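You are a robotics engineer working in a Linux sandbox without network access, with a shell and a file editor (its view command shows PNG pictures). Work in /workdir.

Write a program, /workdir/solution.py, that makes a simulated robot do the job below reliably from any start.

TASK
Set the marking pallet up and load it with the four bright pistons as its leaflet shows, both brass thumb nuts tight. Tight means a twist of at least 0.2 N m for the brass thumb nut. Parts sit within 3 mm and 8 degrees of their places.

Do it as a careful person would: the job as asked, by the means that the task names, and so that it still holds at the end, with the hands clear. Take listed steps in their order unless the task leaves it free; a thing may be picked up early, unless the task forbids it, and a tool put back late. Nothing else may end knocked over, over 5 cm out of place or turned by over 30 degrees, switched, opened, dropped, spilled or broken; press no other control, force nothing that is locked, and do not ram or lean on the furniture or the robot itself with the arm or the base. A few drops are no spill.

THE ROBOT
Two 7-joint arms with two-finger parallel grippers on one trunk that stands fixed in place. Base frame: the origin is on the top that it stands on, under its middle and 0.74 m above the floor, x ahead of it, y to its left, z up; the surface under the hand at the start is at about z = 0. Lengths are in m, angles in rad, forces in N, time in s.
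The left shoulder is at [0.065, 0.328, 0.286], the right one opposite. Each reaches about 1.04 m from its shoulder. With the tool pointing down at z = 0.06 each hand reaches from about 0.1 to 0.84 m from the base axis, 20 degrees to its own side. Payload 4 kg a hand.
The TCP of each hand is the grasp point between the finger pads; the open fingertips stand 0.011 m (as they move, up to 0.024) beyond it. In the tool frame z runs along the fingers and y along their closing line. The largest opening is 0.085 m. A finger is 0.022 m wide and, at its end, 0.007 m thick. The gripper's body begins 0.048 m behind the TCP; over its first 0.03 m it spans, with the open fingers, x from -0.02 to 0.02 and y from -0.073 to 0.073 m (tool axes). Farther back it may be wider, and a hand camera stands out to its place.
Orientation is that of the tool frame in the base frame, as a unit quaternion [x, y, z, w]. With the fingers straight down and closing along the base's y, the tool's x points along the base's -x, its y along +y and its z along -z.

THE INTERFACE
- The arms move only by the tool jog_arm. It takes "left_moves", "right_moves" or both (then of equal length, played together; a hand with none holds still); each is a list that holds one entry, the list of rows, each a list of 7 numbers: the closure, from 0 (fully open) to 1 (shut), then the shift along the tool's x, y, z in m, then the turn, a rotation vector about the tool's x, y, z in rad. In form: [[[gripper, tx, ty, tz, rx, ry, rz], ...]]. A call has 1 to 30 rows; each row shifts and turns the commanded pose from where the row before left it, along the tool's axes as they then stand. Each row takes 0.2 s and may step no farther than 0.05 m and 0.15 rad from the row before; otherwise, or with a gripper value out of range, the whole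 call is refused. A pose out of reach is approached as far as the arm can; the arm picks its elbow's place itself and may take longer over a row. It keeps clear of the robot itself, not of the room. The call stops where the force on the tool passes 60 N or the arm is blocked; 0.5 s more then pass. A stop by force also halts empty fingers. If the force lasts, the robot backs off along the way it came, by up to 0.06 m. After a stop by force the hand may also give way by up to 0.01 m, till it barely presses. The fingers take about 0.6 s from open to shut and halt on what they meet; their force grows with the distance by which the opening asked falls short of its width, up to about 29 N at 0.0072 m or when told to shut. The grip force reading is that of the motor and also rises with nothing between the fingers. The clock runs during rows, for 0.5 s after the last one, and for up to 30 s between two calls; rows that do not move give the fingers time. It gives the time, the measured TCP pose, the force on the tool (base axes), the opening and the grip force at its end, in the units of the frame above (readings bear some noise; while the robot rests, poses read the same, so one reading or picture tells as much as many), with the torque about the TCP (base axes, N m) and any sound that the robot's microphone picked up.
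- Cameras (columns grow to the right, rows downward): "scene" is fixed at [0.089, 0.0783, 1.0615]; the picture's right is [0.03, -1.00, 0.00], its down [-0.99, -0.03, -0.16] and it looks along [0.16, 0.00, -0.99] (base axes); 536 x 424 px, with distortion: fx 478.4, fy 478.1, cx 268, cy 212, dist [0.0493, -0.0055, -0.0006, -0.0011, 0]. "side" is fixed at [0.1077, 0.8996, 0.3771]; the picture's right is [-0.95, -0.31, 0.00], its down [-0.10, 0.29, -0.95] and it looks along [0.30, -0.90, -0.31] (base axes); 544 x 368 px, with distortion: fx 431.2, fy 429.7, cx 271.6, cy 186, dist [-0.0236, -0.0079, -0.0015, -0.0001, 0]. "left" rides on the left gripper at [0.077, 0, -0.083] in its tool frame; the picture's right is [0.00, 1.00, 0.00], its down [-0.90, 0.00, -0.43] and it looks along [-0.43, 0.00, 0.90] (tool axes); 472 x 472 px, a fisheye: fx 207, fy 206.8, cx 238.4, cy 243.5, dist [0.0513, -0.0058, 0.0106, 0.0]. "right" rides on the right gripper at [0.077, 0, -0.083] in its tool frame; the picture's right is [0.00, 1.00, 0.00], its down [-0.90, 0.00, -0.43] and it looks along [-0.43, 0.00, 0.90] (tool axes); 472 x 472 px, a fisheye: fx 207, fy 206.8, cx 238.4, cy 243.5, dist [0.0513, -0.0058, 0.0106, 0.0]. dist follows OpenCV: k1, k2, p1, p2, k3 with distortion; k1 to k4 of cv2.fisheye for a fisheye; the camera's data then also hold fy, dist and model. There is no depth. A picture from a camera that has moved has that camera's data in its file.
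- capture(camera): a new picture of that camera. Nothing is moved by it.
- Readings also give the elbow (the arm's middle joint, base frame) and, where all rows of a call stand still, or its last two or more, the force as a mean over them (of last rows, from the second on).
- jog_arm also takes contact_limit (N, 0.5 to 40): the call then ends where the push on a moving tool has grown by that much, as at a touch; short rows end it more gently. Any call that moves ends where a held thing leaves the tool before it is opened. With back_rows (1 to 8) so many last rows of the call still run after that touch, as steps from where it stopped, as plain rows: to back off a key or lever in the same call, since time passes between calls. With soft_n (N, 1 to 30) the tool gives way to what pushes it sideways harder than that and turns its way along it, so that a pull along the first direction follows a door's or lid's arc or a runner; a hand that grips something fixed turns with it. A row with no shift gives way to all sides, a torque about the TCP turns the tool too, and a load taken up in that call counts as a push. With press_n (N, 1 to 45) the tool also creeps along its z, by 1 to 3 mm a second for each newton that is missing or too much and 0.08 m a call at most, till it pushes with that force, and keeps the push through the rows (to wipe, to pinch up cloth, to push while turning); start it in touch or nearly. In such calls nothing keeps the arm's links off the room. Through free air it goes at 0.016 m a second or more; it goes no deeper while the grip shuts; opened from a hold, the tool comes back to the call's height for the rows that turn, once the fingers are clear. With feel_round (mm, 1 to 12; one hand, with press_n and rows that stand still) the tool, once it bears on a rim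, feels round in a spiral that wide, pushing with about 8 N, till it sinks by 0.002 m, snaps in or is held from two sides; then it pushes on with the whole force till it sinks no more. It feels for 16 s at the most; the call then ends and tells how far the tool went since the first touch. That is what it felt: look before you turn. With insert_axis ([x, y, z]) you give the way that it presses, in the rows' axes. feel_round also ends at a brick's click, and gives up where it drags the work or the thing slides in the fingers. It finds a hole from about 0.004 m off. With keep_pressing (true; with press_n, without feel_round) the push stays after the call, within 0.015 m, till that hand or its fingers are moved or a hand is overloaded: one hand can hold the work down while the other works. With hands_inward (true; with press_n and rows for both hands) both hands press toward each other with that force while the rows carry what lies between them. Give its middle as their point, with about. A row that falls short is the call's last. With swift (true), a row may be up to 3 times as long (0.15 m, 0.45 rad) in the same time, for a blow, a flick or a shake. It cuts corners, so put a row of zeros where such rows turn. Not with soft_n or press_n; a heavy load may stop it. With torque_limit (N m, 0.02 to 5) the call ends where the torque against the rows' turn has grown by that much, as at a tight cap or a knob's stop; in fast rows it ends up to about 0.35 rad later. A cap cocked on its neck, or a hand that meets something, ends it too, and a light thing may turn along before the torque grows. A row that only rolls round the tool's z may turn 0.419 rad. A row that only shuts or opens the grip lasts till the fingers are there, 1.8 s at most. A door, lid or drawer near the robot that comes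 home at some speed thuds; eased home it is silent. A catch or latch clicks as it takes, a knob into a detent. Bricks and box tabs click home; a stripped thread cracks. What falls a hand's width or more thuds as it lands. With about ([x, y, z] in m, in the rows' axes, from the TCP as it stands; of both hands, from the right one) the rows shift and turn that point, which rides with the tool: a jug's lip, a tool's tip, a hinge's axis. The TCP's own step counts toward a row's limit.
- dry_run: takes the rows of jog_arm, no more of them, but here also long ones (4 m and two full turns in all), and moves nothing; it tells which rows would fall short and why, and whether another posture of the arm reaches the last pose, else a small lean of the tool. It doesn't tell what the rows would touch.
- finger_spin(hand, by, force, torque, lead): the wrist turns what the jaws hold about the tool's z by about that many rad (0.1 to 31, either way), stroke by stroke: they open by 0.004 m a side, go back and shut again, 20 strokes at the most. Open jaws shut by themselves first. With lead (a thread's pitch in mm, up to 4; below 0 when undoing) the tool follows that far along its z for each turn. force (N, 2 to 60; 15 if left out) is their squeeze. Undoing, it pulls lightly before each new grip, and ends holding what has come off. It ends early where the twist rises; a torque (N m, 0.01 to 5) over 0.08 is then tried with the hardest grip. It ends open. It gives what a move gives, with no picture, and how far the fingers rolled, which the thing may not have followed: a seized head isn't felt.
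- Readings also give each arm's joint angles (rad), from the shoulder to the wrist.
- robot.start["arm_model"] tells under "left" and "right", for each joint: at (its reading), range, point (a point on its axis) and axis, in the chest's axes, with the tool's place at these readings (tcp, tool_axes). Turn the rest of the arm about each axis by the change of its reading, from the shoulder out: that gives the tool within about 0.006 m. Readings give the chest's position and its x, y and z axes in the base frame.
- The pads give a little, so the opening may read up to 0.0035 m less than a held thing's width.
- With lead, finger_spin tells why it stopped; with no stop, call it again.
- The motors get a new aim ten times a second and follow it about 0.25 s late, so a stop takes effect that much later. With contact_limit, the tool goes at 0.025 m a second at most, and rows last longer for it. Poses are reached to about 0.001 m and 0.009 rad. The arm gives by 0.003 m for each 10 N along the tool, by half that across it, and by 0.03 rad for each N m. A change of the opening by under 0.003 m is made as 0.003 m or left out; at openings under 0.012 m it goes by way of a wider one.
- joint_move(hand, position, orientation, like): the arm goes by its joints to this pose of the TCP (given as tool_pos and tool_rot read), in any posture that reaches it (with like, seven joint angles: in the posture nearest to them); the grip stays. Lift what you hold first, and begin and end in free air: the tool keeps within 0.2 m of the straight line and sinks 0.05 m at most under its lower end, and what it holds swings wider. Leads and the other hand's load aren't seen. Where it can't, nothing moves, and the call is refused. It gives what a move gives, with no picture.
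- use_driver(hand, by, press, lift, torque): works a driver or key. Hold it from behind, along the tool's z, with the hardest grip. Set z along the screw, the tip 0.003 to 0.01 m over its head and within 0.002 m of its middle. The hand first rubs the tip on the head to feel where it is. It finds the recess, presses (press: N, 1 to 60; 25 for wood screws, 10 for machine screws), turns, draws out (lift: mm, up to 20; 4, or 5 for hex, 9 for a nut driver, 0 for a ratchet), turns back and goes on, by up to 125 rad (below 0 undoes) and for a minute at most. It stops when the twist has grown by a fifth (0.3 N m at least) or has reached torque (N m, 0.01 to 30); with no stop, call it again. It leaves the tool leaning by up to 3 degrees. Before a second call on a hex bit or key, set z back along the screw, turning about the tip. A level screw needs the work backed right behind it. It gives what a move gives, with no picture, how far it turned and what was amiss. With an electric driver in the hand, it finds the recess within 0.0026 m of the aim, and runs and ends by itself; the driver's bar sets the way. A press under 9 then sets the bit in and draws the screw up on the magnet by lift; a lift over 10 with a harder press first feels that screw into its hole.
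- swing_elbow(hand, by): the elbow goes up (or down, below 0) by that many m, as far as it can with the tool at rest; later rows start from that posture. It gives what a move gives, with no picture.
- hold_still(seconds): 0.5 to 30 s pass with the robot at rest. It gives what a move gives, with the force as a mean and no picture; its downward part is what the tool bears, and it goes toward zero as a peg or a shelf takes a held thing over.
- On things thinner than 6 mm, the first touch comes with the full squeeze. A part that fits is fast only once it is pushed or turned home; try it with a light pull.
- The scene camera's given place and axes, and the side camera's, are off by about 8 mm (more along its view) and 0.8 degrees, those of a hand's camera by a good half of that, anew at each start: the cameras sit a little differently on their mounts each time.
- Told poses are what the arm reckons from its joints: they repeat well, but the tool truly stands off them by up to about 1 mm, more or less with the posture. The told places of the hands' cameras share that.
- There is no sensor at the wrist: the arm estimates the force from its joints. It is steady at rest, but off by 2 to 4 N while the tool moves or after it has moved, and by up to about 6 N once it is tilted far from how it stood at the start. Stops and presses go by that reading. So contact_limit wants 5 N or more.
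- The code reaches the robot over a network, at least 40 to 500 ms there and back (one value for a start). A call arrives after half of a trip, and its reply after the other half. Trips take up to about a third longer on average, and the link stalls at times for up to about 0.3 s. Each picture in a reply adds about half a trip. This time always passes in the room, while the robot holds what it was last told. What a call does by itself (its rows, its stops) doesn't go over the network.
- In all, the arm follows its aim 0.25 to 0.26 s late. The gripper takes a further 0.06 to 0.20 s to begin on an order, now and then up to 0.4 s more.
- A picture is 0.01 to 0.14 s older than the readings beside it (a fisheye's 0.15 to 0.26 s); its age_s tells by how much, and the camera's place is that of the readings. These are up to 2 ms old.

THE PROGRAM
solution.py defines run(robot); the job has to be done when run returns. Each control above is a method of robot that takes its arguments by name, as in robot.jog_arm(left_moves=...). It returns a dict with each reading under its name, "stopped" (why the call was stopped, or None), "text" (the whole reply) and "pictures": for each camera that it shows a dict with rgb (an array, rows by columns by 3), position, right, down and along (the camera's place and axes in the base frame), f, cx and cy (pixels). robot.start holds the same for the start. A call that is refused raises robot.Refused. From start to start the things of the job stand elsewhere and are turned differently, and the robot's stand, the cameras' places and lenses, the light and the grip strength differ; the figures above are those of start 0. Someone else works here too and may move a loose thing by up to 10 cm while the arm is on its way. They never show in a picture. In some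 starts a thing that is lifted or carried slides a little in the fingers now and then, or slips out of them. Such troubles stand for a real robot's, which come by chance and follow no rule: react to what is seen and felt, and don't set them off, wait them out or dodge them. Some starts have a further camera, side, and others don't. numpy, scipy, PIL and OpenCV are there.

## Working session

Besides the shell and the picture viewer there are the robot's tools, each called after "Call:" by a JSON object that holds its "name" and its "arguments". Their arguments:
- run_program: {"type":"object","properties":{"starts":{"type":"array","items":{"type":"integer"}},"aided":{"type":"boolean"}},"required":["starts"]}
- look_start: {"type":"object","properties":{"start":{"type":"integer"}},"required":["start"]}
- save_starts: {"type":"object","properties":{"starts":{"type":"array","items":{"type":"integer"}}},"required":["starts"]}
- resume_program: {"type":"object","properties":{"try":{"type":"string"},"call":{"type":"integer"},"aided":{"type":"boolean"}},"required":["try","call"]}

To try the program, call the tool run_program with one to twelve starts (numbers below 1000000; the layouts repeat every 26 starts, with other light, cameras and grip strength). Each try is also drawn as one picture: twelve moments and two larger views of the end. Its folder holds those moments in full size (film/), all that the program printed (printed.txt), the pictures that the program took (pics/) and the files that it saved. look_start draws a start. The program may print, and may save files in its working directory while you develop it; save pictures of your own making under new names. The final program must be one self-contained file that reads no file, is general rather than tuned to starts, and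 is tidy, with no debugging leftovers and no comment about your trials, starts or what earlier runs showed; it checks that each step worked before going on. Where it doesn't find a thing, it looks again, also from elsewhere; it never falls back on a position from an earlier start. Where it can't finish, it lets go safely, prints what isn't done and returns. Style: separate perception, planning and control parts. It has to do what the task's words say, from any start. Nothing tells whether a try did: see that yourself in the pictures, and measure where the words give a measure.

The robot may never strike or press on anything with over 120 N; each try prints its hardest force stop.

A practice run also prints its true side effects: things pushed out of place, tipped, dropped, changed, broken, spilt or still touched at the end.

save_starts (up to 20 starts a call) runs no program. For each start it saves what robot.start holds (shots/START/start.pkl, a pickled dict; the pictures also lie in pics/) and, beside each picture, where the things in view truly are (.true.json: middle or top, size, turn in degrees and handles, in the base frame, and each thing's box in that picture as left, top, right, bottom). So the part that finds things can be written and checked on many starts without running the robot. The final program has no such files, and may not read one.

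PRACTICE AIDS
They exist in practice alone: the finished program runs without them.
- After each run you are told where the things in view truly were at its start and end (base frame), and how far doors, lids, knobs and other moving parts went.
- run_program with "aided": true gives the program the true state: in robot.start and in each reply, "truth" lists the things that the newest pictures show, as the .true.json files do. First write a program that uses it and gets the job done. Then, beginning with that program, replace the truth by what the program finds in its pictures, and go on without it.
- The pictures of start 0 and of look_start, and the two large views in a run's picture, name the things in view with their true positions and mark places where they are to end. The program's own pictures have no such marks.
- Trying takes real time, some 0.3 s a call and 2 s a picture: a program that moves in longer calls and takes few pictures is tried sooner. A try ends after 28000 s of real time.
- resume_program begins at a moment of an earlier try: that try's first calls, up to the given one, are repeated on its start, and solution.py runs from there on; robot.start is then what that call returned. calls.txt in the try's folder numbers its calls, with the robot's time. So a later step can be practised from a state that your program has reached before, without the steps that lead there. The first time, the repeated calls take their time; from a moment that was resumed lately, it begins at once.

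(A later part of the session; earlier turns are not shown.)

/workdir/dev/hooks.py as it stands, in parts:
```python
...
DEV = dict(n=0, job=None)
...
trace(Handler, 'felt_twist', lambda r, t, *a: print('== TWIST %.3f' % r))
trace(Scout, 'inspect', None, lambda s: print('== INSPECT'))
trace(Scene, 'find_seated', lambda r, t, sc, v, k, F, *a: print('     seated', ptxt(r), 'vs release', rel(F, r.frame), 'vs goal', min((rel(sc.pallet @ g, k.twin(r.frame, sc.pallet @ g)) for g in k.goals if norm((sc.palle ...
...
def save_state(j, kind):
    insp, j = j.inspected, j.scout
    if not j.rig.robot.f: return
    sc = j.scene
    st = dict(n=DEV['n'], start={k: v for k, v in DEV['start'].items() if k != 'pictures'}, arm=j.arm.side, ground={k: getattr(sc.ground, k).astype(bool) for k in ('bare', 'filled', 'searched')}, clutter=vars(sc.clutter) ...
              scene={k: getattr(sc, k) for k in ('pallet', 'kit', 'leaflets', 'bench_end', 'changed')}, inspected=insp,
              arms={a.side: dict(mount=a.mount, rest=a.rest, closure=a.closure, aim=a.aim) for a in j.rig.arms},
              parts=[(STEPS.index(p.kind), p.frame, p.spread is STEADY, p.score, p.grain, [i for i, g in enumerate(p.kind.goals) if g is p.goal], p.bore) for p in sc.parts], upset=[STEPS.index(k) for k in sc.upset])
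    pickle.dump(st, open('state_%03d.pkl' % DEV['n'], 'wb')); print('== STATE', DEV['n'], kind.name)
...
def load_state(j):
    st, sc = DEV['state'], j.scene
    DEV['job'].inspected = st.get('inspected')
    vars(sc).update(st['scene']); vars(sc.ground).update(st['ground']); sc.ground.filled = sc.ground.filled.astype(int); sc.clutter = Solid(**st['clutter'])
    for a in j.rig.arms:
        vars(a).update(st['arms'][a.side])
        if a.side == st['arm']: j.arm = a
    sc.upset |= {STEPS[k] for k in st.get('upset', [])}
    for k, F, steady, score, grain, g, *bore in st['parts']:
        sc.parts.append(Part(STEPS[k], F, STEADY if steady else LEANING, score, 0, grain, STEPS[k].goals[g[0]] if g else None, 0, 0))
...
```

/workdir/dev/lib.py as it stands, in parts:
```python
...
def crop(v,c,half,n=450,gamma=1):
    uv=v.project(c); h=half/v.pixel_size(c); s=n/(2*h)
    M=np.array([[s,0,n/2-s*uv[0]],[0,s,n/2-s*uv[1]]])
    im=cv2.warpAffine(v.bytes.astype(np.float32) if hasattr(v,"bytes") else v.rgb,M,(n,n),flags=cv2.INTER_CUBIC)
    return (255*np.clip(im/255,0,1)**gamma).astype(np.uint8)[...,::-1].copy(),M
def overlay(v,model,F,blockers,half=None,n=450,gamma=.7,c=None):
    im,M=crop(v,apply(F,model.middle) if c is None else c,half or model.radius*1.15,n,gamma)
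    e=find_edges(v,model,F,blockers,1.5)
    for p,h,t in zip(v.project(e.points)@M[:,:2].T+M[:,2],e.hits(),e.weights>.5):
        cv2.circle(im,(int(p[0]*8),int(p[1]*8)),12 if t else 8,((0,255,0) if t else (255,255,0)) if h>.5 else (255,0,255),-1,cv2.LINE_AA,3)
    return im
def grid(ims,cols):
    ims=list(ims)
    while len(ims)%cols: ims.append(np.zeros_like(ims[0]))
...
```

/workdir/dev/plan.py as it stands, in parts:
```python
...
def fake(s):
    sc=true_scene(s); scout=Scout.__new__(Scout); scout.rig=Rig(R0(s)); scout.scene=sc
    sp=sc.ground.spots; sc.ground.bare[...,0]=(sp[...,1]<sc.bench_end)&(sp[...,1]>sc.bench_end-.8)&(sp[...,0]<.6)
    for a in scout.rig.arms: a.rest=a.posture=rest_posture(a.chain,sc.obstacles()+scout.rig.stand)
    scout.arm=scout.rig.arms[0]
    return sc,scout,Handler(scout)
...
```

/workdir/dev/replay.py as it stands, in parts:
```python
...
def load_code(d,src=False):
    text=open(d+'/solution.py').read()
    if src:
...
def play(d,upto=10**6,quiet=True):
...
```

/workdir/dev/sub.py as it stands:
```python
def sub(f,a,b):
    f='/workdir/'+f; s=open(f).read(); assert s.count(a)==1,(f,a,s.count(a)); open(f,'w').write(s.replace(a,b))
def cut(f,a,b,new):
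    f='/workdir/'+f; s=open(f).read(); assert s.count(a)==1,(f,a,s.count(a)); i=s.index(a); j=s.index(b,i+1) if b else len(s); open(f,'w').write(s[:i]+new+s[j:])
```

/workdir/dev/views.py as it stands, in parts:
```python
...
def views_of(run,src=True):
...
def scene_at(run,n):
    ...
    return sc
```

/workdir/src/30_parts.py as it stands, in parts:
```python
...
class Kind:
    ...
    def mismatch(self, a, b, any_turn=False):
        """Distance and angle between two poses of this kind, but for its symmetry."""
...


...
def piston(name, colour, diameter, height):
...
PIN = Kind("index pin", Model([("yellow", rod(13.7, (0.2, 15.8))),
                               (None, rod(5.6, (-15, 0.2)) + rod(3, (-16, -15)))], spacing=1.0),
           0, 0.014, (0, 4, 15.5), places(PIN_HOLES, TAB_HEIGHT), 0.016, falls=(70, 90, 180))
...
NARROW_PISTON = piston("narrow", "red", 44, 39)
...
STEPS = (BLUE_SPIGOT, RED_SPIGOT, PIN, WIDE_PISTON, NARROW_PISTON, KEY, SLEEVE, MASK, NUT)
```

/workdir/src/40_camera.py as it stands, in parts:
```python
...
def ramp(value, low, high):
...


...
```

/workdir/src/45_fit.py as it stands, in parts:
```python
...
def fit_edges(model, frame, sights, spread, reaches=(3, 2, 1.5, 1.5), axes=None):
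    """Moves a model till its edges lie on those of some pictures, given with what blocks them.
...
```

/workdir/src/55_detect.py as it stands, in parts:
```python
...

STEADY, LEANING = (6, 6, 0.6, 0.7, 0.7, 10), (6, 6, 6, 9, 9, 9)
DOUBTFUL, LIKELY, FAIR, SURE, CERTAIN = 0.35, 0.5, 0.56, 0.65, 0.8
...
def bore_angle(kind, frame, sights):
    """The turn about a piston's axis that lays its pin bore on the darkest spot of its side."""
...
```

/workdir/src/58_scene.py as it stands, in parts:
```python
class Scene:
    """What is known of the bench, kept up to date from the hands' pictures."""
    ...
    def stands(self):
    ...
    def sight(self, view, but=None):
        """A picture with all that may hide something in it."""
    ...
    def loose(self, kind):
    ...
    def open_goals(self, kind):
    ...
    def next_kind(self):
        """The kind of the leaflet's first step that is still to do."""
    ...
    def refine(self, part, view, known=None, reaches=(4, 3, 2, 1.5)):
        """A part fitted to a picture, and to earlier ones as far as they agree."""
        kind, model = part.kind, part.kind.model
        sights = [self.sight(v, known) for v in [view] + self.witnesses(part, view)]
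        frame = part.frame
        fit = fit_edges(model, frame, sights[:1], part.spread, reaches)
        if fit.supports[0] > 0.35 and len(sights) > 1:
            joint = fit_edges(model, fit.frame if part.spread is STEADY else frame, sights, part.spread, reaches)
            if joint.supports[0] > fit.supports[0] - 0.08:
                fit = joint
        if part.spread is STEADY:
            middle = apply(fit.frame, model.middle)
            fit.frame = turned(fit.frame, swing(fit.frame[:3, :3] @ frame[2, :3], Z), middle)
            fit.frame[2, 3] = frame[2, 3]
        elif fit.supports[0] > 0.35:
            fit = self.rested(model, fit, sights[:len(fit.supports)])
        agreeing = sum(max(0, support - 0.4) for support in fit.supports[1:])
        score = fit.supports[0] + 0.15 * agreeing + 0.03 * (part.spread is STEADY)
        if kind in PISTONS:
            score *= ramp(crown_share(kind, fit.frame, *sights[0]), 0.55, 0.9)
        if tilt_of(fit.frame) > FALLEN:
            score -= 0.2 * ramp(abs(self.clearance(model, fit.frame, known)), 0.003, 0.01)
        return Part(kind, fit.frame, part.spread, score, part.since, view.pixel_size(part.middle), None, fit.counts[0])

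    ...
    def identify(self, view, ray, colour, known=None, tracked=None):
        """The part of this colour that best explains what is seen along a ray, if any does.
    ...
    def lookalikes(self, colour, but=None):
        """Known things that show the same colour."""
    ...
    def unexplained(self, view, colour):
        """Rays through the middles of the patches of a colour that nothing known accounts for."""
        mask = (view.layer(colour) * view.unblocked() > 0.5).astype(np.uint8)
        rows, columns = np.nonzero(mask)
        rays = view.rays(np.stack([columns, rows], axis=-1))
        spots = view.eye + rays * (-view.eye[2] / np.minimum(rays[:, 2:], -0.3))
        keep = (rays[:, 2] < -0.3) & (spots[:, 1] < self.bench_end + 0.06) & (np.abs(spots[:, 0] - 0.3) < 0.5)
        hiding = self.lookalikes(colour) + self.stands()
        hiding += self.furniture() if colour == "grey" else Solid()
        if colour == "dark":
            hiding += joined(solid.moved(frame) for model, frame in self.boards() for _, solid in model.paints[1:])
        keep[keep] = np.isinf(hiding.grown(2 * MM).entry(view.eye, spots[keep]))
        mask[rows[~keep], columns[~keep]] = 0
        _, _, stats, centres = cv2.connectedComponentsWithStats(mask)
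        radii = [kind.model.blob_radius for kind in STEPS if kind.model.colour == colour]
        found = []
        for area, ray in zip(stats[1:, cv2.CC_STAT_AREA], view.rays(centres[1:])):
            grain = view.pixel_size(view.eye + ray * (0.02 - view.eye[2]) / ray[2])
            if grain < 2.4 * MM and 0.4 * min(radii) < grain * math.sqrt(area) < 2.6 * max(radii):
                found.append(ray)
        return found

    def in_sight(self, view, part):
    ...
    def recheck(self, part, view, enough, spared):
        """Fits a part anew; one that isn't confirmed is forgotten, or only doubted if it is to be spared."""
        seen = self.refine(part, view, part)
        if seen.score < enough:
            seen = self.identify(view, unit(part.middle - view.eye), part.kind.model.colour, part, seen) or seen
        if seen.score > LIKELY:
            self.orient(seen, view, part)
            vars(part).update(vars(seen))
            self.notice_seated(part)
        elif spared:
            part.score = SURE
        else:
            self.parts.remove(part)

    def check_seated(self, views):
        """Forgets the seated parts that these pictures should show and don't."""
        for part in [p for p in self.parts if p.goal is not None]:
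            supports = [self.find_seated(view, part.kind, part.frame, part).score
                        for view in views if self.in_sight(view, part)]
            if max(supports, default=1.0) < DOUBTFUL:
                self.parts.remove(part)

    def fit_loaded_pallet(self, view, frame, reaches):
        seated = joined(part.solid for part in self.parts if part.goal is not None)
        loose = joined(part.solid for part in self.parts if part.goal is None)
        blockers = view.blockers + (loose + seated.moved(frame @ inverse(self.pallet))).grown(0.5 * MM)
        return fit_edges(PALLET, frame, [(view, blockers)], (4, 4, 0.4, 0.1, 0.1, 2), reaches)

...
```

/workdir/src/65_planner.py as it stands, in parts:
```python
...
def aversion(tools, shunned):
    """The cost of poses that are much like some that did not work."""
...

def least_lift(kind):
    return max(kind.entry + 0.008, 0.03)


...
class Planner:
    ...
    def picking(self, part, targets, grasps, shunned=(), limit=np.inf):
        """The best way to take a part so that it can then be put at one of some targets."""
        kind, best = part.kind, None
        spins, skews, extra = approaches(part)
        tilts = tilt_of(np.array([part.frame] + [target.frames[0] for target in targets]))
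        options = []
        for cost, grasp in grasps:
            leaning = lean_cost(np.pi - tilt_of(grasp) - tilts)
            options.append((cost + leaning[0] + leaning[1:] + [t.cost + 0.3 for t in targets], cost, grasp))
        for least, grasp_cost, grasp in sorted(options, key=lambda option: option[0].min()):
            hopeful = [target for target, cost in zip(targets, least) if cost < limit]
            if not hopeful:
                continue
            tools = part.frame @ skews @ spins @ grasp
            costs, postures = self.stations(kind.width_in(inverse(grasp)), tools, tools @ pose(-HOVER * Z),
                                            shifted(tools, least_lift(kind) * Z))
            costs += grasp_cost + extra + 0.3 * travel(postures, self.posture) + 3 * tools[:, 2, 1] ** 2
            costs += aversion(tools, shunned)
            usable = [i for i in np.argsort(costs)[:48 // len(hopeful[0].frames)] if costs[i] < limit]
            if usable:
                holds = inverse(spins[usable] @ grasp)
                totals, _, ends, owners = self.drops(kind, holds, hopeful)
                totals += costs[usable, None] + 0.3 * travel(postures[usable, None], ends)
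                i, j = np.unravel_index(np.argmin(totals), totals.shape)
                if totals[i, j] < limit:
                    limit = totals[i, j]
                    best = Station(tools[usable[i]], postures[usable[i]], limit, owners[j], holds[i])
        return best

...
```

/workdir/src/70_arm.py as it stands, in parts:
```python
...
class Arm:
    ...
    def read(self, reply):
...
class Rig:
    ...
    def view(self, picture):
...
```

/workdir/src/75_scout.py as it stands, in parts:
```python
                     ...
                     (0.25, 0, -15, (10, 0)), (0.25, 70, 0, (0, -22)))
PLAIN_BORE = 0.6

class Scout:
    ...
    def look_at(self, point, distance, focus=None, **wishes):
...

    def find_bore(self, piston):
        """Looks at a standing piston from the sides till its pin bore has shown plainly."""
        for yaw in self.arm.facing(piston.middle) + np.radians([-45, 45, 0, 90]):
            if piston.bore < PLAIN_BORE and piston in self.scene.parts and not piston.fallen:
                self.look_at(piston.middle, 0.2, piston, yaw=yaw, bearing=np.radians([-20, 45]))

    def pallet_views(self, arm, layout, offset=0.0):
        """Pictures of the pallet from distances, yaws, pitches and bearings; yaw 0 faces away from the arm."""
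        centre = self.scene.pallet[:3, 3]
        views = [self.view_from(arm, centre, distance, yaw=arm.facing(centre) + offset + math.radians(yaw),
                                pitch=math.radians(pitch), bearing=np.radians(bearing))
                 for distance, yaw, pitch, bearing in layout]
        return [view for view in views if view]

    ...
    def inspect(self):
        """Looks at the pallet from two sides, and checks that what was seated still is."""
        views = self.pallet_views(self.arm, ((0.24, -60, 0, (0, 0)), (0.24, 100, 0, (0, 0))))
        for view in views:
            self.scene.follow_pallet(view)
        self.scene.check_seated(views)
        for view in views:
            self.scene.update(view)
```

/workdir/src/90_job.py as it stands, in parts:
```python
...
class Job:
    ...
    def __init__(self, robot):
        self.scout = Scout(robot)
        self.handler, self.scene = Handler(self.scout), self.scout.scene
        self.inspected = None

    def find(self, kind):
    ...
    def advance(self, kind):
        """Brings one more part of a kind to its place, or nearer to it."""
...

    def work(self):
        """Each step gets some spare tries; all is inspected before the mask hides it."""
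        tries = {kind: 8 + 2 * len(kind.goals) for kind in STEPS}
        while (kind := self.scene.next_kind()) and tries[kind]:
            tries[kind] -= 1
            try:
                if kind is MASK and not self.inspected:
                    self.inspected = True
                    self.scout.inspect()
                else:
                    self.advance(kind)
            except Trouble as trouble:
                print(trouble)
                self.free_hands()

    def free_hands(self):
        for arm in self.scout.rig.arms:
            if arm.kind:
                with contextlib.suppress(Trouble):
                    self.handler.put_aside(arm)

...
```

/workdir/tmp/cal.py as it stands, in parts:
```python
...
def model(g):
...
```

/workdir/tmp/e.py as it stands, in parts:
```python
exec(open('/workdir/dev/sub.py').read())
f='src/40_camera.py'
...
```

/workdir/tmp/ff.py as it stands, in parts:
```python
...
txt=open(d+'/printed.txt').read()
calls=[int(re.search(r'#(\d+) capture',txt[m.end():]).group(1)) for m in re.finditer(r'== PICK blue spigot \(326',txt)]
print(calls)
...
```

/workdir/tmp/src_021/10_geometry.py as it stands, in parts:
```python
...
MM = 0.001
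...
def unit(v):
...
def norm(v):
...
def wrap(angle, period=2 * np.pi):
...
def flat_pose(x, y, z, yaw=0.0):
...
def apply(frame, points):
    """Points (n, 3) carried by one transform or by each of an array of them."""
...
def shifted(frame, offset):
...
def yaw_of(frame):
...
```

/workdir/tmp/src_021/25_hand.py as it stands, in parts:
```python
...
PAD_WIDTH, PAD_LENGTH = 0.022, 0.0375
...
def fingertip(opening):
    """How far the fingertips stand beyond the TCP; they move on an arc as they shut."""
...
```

```bash
cd /workdir && cat > tmp/b.py <<'E'
exec(open('/workdir/dev/views.py').read())
with contextlib.redirect_stdout(io.StringIO()): V=views_of('022_start4')
F=flat_pose(.1594,.0273,0,np.radians(77))
ims=[]
for n in (379,383,386,390):
    ims.append(crop(V[n],apply(F,[0,0,.02]),.035,375,.8)[0]); print(n,bore_angle(NARROW_PISTON,F,[(V[n],V[n].blockers)]))
for n in (379,383,386,390): ims.append(overlay(V[n],NARROW_PISTON.model,F,V[n].blockers,.035,375,c=apply(F,[0,0,.02])))
cv2.imwrite('tmp/p.png',grid(ims,4))
E
python3 tmp/b.py
```

```text
379 (np.float64(0.0), np.float64(0.343518931123165))
383 (np.float64(-0.45378560551852587), np.float64(0.0))
386 (np.float64(-0.7330382858376185), np.float64(0.0))
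390 (np.float64(-0.13962634015954656), np.float64(0.11944270820902503))
```

View /workdir/tmp/p.png

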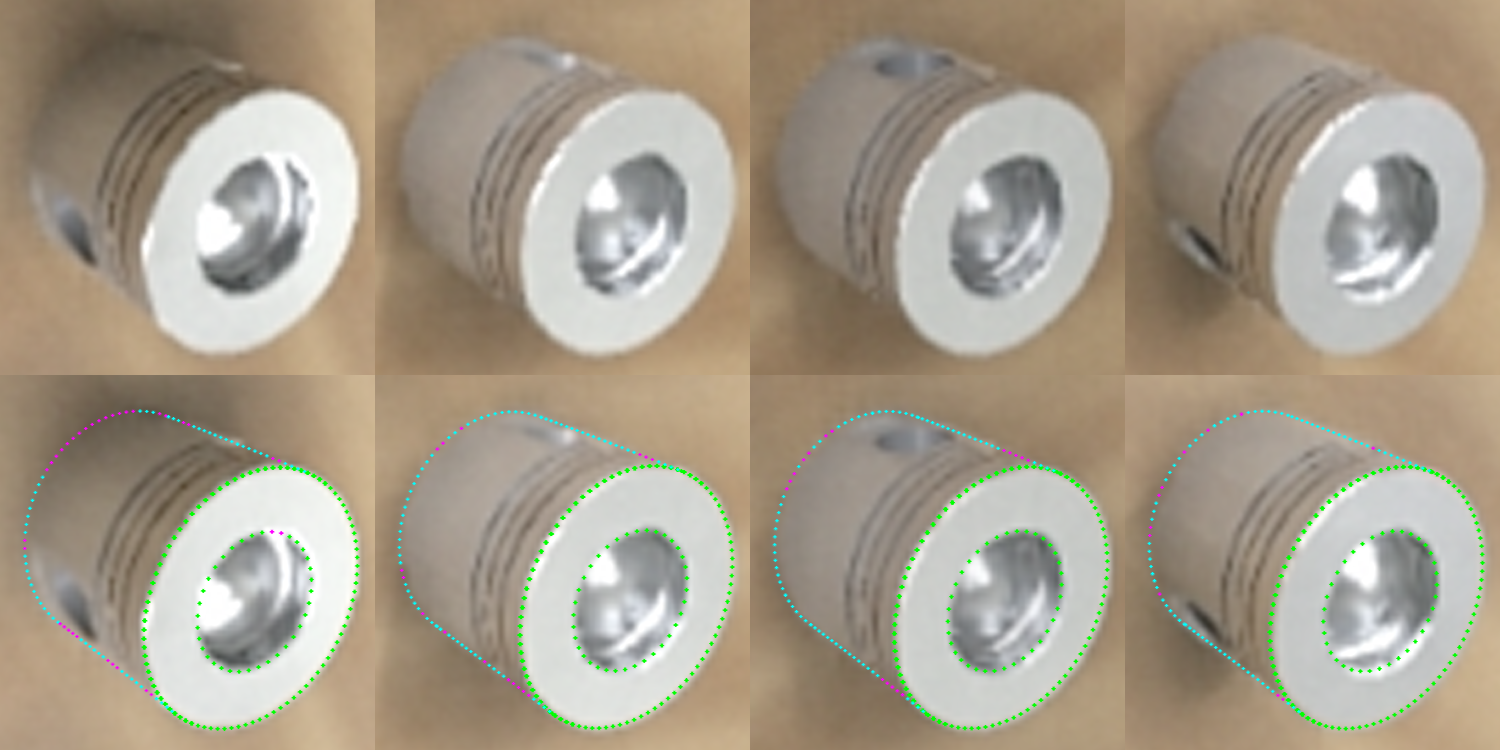

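```bash
cd /workdir && cp -r src tmp/src_022 && python3 - <<'E'
exec(open('dev/sub.py').read())
cut('src/75_scout.py','    def find_bore(self, piston):','    def pallet_views','''    def find_bore(self, piston):
        """Looks at a standing piston from the sides, first where its pin bore seems to be, till that shows plainly."""
        facing = self.arm.facing(piston.middle)
        for side in facing + np.radians([45, -45, 90, 0, 70]):
            if piston.bore >= PLAIN_BORE or piston.fallen or piston not in self.scene.parts:
                return
            side = yaw_of(piston.frame) + np.pi / 2 if piston.bore > 0 else side
            turns = {sign: wrap(side - sign * math.radians(70) - facing, np.pi) for sign in (-1, 1)}
            sign = min(turns, key=lambda sign: abs(turns[sign]))
            self.look_at(piston.middle, 0.2, piston, yaw=facing + turns[sign], bearing=np.radians([-20, sign * 45]))

''')
sub('src/58_scene.py','''        if part.spread is STEADY:
            middle = apply(fit.frame, model.middle)
''','''        strain = 0.0
        if part.spread is STEADY:
            middle = apply(fit.frame, model.middle)
            strain = 0.3 * ramp(abs(middle[2] - part.middle[2]), 0.003, 0.007)
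''')
sub('src/58_scene.py','''0.03 * (part.spread is STEADY)
''','''0.03 * (part.spread is STEADY) - strain
''')
sub('src/58_scene.py','''        if seen.score < enough:
            seen = self.identify(view, unit(part.middle - view.eye), part.kind.model.colour, part, seen) or seen
''','''        if seen.score < enough:
            colour, ray = part.kind.model.colour, unit(part.middle - view.eye)
            if seen.score < SURE:
                ray = min(self.unexplained(view, colour, part, 0.025), default=ray, key=lambda other: norm(other - ray))
            seen = self.identify(view, ray, colour, part, seen) or seen
''')
E
grep -n "unexplained" src/*.py dev/hooks.py
```

```text
src/58_scene.py:225:    def unexplained(self, view, colour):
src/58_scene.py:274:            for ray in self.unexplained(view, colour):
src/58_scene.py:290:                ray = min(self.unexplained(view, colour, part, 0.025), default=ray, key=lambda other: norm(other - ray))
```

```bash
cd /workdir && python3 - <<'E'
exec(open('dev/sub.py').read())
sub('src/58_scene.py','''            colour, ray = part.kind.model.colour, unit(part.middle - view.eye)
            if seen.score < SURE:
                ray = min(self.unexplained(view, colour, part, 0.025), default=ray, key=lambda other: norm(other - ray))
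''','''            colour, ray = part.kind.model.colour, unit(part.middle - view.eye)
            if seen.score < SURE:
                patches = [other for other in self.unexplained(view, colour, part)
                           if norm(np.cross(other, part.middle - view.eye)) < 0.025]
                ray = max(patches, key=ray.dot, default=ray)
''')
sub('src/58_scene.py','def unexplained(self, view, colour):','def unexplained(self, view, colour, but=None):')
sub('src/58_scene.py','hiding = self.lookalikes(colour) + self.stands()','hiding = self.lookalikes(colour, but) + self.stands()')
E
cat > tmp/seat.py <<'E'
exec(open('/workdir/dev/replay.py').read())
d='runs/'+sys.argv[1]; load_code(d)
_f=Scene.find_seated
def f(s,view,kind,frame,known=None):
    S=[fit_edges(kind.model, shifted(frame,l*MM*Z), [s.sight(view, known)], (0.6, 0.6, 0.4, 0.3, 0.3, 3), (3, 2, 1.5)) for l in (0,5,10)]
    print(sys.argv[1][4:],DEV['n'],kind.name,'insp' if known else 'put',np.round([x.support for x in S],2),'dz',np.round([(x.frame-frame)[2,3]*1e3 for x in S],1),'margin %.2f'%max([x.support-S[0].support for x in S[1:] if (x.frame-frame)[2,3]>.0025],default=-1),file=sys.stderr)
    return _f(s,view,kind,frame,known)
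Scene.find_seated=f
play(d)
E
(for r in 022_start19 022_start13; do timeout 280 python3 tmp/seat.py $r; done 2> tmp/s1.txt & for r in 022_start4 022_start6; do timeout 280 python3 tmp/seat.py $r; done 2> tmp/s2.txt; wait); cat tmp/s1.txt tmp/s2.txt | wc -l;  cat tmp/s1.txt tmp/s2.txt | awk '{print $NF, $0}' | sort -gr | head -20
```

```text
206
0.04 start6 432 thumb nut insp [0.71 0.75 0.43] dz [ 0.4  4.2 10. ] margin 0.04
0.03 start4 518 thumb nut put [0.76 0.8  0.44] dz [0.4 4.4 9.9] margin 0.03
0.02 start4 539 thumb nut insp [0.8  0.82 0.49] dz [0.3 4.2 9.8] margin 0.02
0.02 start19 501 thumb nut put [0.81 0.83 0.4 ] dz [0.4 4.1 9.9] margin 0.02
0.01 start4 283 index pin insp [0.92 0.93 0.89] dz [0.  4.5 9.2] margin 0.01
0.01 start13 482 thumb nut put [0.83 0.85 0.44] dz [ 0.4  4.3 10. ] margin 0.01
0.00 start4 479 index pin insp [0.75 0.75 0.59] dz [0.  4.7 9.9] margin 0.00
0.00 start19 174 index pin put [0.6  0.6  0.56] dz [ 0.  5. 10.] margin 0.00
-0.00 start6 414 thumb nut put [0.73 0.73 0.33] dz [ 0.4  4.  10. ] margin -0.00
-0.00 start4 283 red spigot insp [0.87 0.87 0.71] dz [0.2 3.4 9. ] margin -0.00
-0.01 start6 373 index pin insp [0.84 0.83 0.57] dz [-0.1  4.5  9.8] margin -0.01
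-0.01 start6 138 index pin put [0.72 0.72 0.44] dz [-0.3  4.7 10.2] margin -0.01
-0.01 start4 87 blue spigot insp [0.82 0.82 0.66] dz [0.2 3.2 9. ] margin -0.01
-0.01 start4 479 spacer sleeve insp [0.94 0.93 0.81] dz [0.1 4.4 9.5] margin -0.01
-0.01 start4 479 spacer sleeve insp [0.93 0.92 0.75] dz [-0.   4.3  9.5] margin -0.01
-0.01 start4 283 index pin insp [0.93 0.91 0.61] dz [-0.   4.5  9.8] margin -0.01
-0.01 start4 283 blue spigot insp [0.85 0.83 0.69] dz [0.3 3.4 9.2] margin -0.01
-0.01 start19 214 index pin put [0.81 0.8  0.44] dz [0.2 4.3 9.9] margin -0.01
-0.01 start19 144 index pin put [0.9  0.89 0.47] dz [ 0.2  4.3 10. ] margin -0.01
-0.01 start13 403 spacer sleeve insp [0.93 0.92 0.79] dz [-0.   4.3  9.3] margin -0.01
```

```bash
cd /workdir && python3 - <<'E'
exec(open('dev/sub.py').read())
cut('src/58_scene.py','    def check_seated(self, views):','    def fit_loaded_pallet','''    def check_seated(self, views):
        """Forgets the seated parts that these pictures should show in their places and don't."""
        for part in [p for p in self.parts if p.goal is not None]:
            sights = [self.sight(view, part) for view in views if self.in_sight(view, part)]
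            if sights:
                fits = [fit_edges(part.kind.model, shifted(part.frame, lift * MM * Z), sights, SEATED, (4, 3, 2, 1.5))
                        for lift in (0, 5, 10)]
                best = max(fits, key=lambda fit: fit.support + 0.08 * (fit is fits[0]))
                distance, _ = part.kind.mismatch(best.frame, self.pallet @ part.goal)
                if max(best.supports) < DOUBTFUL or distance > 0.003 and best.support > FAIR:
                    self.parts.remove(part)

''')
sub('src/55_detect.py','STEADY, LEANING = (6, 6, 0.6, 0.7, 0.7, 10), (6, 6, 6, 9, 9, 9)','SEATED, STEADY, LEANING = (0.6, 0.6, 0.4, 0.3, 0.3, 3), (6, 6, 0.6, 0.7, 0.7, 10), (6, 6, 6, 9, 9, 9)')
sub('src/58_scene.py','(0.6, 0.6, 0.4, 0.3, 0.3, 3), (3, 2, 1.5))','SEATED, (3, 2, 1.5))')
E
cat > tmp/seat.py <<'E'
exec(open('/workdir/dev/views.py').read())
for run_ in sys.argv[1:]:
    with contextlib.redirect_stdout(io.StringIO()): V=views_of(run_)
    txt=open('runs/%s/printed.txt'%run_).read()
    for m in re.finditer('== INSPECT',txt):
        ns=[int(x) for x in re.findall(r'#(\d+) capture',txt[m.end():])[:2]]
        if len(ns)<2 or ns[1] not in V or ns[0] not in V: continue
        sc=scene_at(run_,ns[0]); views=[V[n] for n in ns]
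        if run_=='022_start19' and ns[0]==178: p=sc.loose(PIN)[-1]; p.goal=min(PIN.goals,key=lambda g:norm((sc.pallet@g-p.frame)[:3,3]))
        for part in [p for p in sc.parts if p.goal is not None]:
            sights=[sc.sight(v,part) for v in views if sc.in_sight(v,part)]
            if not sights: continue
            fits=[fit_edges(part.kind.model, shifted(part.frame, l*MM*Z), sights, SEATED, (4,3,2,1.5)) for l in (0,5,10)]
            best = max(fits, key=lambda fit: fit.support + 0.08 * (fit is fits[0]))
            d=part.kind.mismatch(best.frame, sc.pallet @ part.goal)[0]
            print(run_,ns[0],part.kind.name.replace(' ','_'),len(sights),np.round([f.support for f in fits],2),'dz',np.round([(x.frame-part.frame)[2,3]*1e3 for x in fits],1),'max %.2f'%max(best.supports),'d %.1f'%(d*1e3),flush=True)
E
(timeout 500 python3 tmp/seat.py 022_start19 022_start13 021_start25 020_start10 > tmp/s1.txt & timeout 500 python3 tmp/seat.py 022_start4 022_start6 021_start9 021_start6 021_start4 > tmp/s2.txt; wait); cat tmp/s1.txt tmp/s2.txt | wc -l;  cat tmp/s1.txt tmp/s2.txt | awk '{print $NF, $0}' | sort -gr | head -12;  cat tmp/s1.txt tmp/s2.txt | awk '{print $(NF-2), $0}' | sort -g | head -14
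```

```text
202
4.1 022_start19 178 index_pin 2 [0.62 0.64 0.65] dz [0.7 5.2 9.8] max 0.63 d 4.1
3.2 021_start25 358 index_pin 2 [0.77 0.78 0.48] dz [-0.3  4.3  9.9] max 0.80 d 3.2
2.8 021_start25 443 index_pin 2 [0.75 0.77 0.77] dz [0.2 4.8 9.4] max 0.80 d 2.8
2.6 021_start25 581 index_pin 2 [0.76 0.77 0.76] dz [0.2 4.8 9.4] max 0.81 d 2.6
2.3 021_start25 508 index_pin 2 [0.79 0.79 0.77] dz [0.1 4.7 9.4] max 0.83 d 2.3
2.2 021_start25 517 index_pin 2 [0.76 0.77 0.75] dz [0.1 4.8 9.4] max 0.82 d 2.2
2.2 021_start25 358 wide_piston 2 [0.5  0.46 0.38] dz [-0.9  2.8  8.6] max 0.51 d 2.2
2.1 021_start25 358 red_spigot 2 [0.73 0.67 0.57] dz [-0.8  2.7  8.9] max 0.76 d 2.1
2.0 021_start25 358 index_pin 2 [0.88 0.87 0.54] dz [-0.3  4.2  9.5] max 0.90 d 2.0
1.9 021_start9 419 wide_piston 2 [0.52 0.47 0.4 ] dz [-1.3  2.8  8.6] max 0.53 d 1.9
1.9 021_start25 752 spacer_sleeve 2 [0.88 0.85 0.76] dz [-0.4  4.   8.7] max 0.88 d 1.9
1.9 021_start25 358 red_spigot 2 [0.58 0.53 0.45] dz [-1.   3.4  9.1] max 0.59 d 1.9
0.23 021_start25 731 index_pin 2 [0.19 0.2  0.2 ] dz [0.4 5.  9.6] max 0.23 d 1.5
0.51 021_start25 358 wide_piston 2 [0.5  0.46 0.38] dz [-0.9  2.8  8.6] max 0.51 d 2.2
0.53 021_start9 419 wide_piston 2 [0.52 0.47 0.4 ] dz [-1.3  2.8  8.6] max 0.53 d 1.9
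0.54 021_start25 517 wide_piston 2 [0.54 0.5  0.4 ] dz [-1.2  2.3  8.6] max 0.54 d 1.2
0.54 021_start25 581 red_spigot 2 [0.53 0.5  0.45] dz [-0.9  3.7  9.5] max 0.54 d 1.2
0.54 021_start6 364 wide_piston 1 [0.54 0.49 0.42] dz [-0.2  3.9  9.3] max 0.54 d 0.9
0.55 021_start25 508 red_spigot 2 [0.55 0.53 0.43] dz [-0.7  3.1  9.3] max 0.55 d 1.0
0.55 021_start25 508 wide_piston 2 [0.54 0.5  0.38] dz [-1.3  2.1  8.6] max 0.55 d 1.3
0.55 021_start25 517 red_spigot 2 [0.55 0.52 0.45] dz [-0.9  3.4  9.2] max 0.55 d 1.1
0.55 021_start25 752 wide_piston 2 [0.53 0.49 0.4 ] dz [-1.2  2.3  8.8] max 0.55 d 1.1
0.55 021_start6 340 wide_piston 1 [0.55 0.5  0.41] dz [-0.1  3.6  9.1] max 0.55 d 0.9
0.55 021_start6 352 wide_piston 1 [0.55 0.5  0.42] dz [-0.4  3.8  9.2] max 0.55 d 1.1
0.56 021_start25 581 wide_piston 2 [0.53 0.49 0.4 ] dz [-1.1  2.5  8.4] max 0.56 d 1.1
0.56 021_start25 743 wide_piston 2 [0.54 0.5  0.39] dz [-1.3  2.2  8.7] max 0.56 d 1.2
```

```bash
cd /workdir && python3 - <<'E'
exec(open('dev/sub.py').read())
sub('src/75_scout.py','''        views = self.pallet_views(self.arm, ((0.24, -60, 0, (0, 0)), (0.24, 100, 0, (0, 0))))
''','''        square = wrap(yaw_of(self.scene.pallet) + np.pi / 2 - self.arm.facing(self.scene.pallet[:3, 3]), np.pi)
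        views = self.pallet_views(self.arm, INSPECTION_VIEWS, square)
''')
sub('src/75_scout.py','PLAIN_BORE = 0.6','INSPECTION_VIEWS = ((0.24, 0, 0, (0, 24)), (0.24, 0, 0, (0, -24)))\nPLAIN_BORE = 0.6')
sub('src/65_planner.py','''def least_lift(kind):''','''def shallowness(part, tools):
    """The cost of pads that hardly reach below the middle of a round part that lies on its side."""
    kind = part.kind
    if not kind.is_round or abs(part.frame[2, 2]) > 0.7:
        return 0.0
    corners = apply(tools, [(side * PAD_WIDTH / 2, 0, fingertip(kind.width)) for side in (-1, 1)])
    middle = apply(part.frame, kind.model.hull)[:, 2].min() + kind.width / 2
    return 8 * ramp(middle - corners[..., 2].min(axis=-1), 0.003, 0.0005)


def least_lift(kind):''')
sub('src/65_planner.py','costs += aversion(tools, shunned)\n            usable','costs += aversion(tools, shunned) + shallowness(part, tools)\n            usable')
cut('src/90_job.py','    def work(self):','    def free_hands','''    def work(self):
        """Each step gets some spare tries, and the pallet is inspected before the next one begins."""
        tries = {kind: 8 + 2 * len(kind.goals) for kind in STEPS}
        while (kind := self.scene.next_kind()) and tries[kind]:
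            tries[kind] -= 1
            try:
                self.advance(kind)
                if not self.scene.open_goals(kind):
                    self.scout.inspect()
            except Trouble as trouble:
                print(trouble)
                self.free_hands()

''')
sub('src/90_job.py','        self.inspected = None\n','')
sub('dev/hooks.py','insp, j = j.inspected, j.scout','j = j.scout')
sub('dev/hooks.py',' inspected=insp,','')
sub('dev/hooks.py',"    DEV['job'].inspected = st.get('inspected')\n",'')
E
timeout 400 python3 dev/plan.py 4 19 25 2>&1 | tail; python3 build.py dev
```

```text
    if route is not None and arm.follow(route):
                             ~~~~~~~~~~^^^^^^^
  File "/workdir/src/70_arm.py", line 88, in follow
    reply = self.rig.call(
        "joint_move", hand=self.side, position=tool[:3, 3].tolist(), like=leg.tolist(),
        orientation=Rotation.from_matrix(tool[:3, :3]).as_quat().tolist())
  File "/workdir/src/70_arm.py", line 126, in call
    except self.robot.Refused as refusal:
           ^^^^^^^^^^^^^^^^^^
AttributeError: 'R0' object has no attribute 'Refused'
2824 lines
```

```bash
cd /workdir && sed -i 's/    scout.arm=scout.rig.arms\[0\]/    scout.arm=scout.rig.arms[0]; scout.look_at=lambda *a,**k:None/' dev/plan.py && timeout 400 python3 dev/plan.py 4 19 25 2>&1 | tail; cat dev/kin.py | head -40
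```

```text
4 blu:l0.5/p0 blu:l0.7/p0 red:l7.3/p50(7s) red:l2.8/p22 ind:FAIL ind:l0.8/p0 ind:l1.4/p8(5s) ind:l1.2/p8 wid:l0.5/p0 wid:l0.6/p8 nar:l2.7/p22(5s) nar:l0.5/p0 key:l0.7/p0 spa:l0.4/p0 spa:l0.3/p0 mas:l0.5/p0 thu:l0.6/p0 thu:l0.6/p0 47s
19 blu:l0.9/p0 blu:l0.8/p0 red:l1.1/p8 red:l0.9/p0 ind:l7.0/p40 ind:l0.7/p0 ind:l2.6/p30(6s) ind:l1.8/p15(5s) wid:l2.6/p30(5s) wid:l0.7/p8 nar:l1.2/p15 nar:l2.1/p30 key:l1.7/p15 spa:l0.4/p0 spa:l0.4/p0 mas:l0.4/p0 thu:l0.7/p0 thu:l0.7/p0 29s
25 blu:l1.3/p8 blu:l1.9/p0 red:l0.9/p0 red:l1.2/p8 ind:l0.9/p0 ind:l1.0/p0 ind:l0.9/p8 ind:l6.8/p60 wid:l2.5/p22(7s) wid:l0.9/p15 nar:l2.1/p30 nar:l1.8/p15(6s) key:l1.0/p8 spa:l0.4/p0 spa:l0.8/p15 mas:l0.4/p0 thu:l0.8/p0 thu:l1.4/p8 36s
exec(open('/workdir/dev/lib.py').read())
LAY=pickle.load(open('/workdir/tmp/layouts.pkl','rb'))
def true_scene(s):
    sc=Scene(); vars(sc).update(LAY[s]); T=truth(s)
    P=[t for t in T if t['name']=='marking pallet'][0]; sc.pallet=flat_pose(*P['centre'][:2],PALLET_TOP,np.radians(P['yaw']))
    sl=sorted([t['centre'] for t in T if t['name']=='spacer sleeve'],key=lambda c:-c[1])[0]
    sc.kit=flat_pose(sl[0]-.076,sl[1]-.072,KIT_TOP,np.pi/2)
    dx=sl[0]+.11-sc.leaflets[0][0,3]
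    for t in T:
        if t['name'] in NAMES:
            k=NAMES[t['name']]; R=turn(Z,np.radians(t['yaw']))@turn(X,np.radians(t['tilt'])); h=k.model.hull
            F=pose(np.array(t['centre'])-R@((h.min(0)+h.max(0))/2),R)
            if t['tilt']>5: F[2,3]-=min(0,apply(F,h)[:,2].min())
            sc.parts.append(Part(k,F,STEADY,1))
    for k,(x,y),yaw in ((NUT,(-73,127),0),(NUT,(-15,127),0),(KEY,(58,101),np.pi/2)):
        sc.parts.append(Part(k,flat_pose(sc.kit[0,3]+y*MM,sc.kit[1,3]-x*MM,KIT_TOP,yaw),STEADY,1))
    return sc
STAND=stand_solid(CH.values())
def body_of(side,q): return arm_solid(CH[side],q)+(hand_solid(FULL_OPENING)+camera_mounts()).moved(CH[side].tool(q))
```

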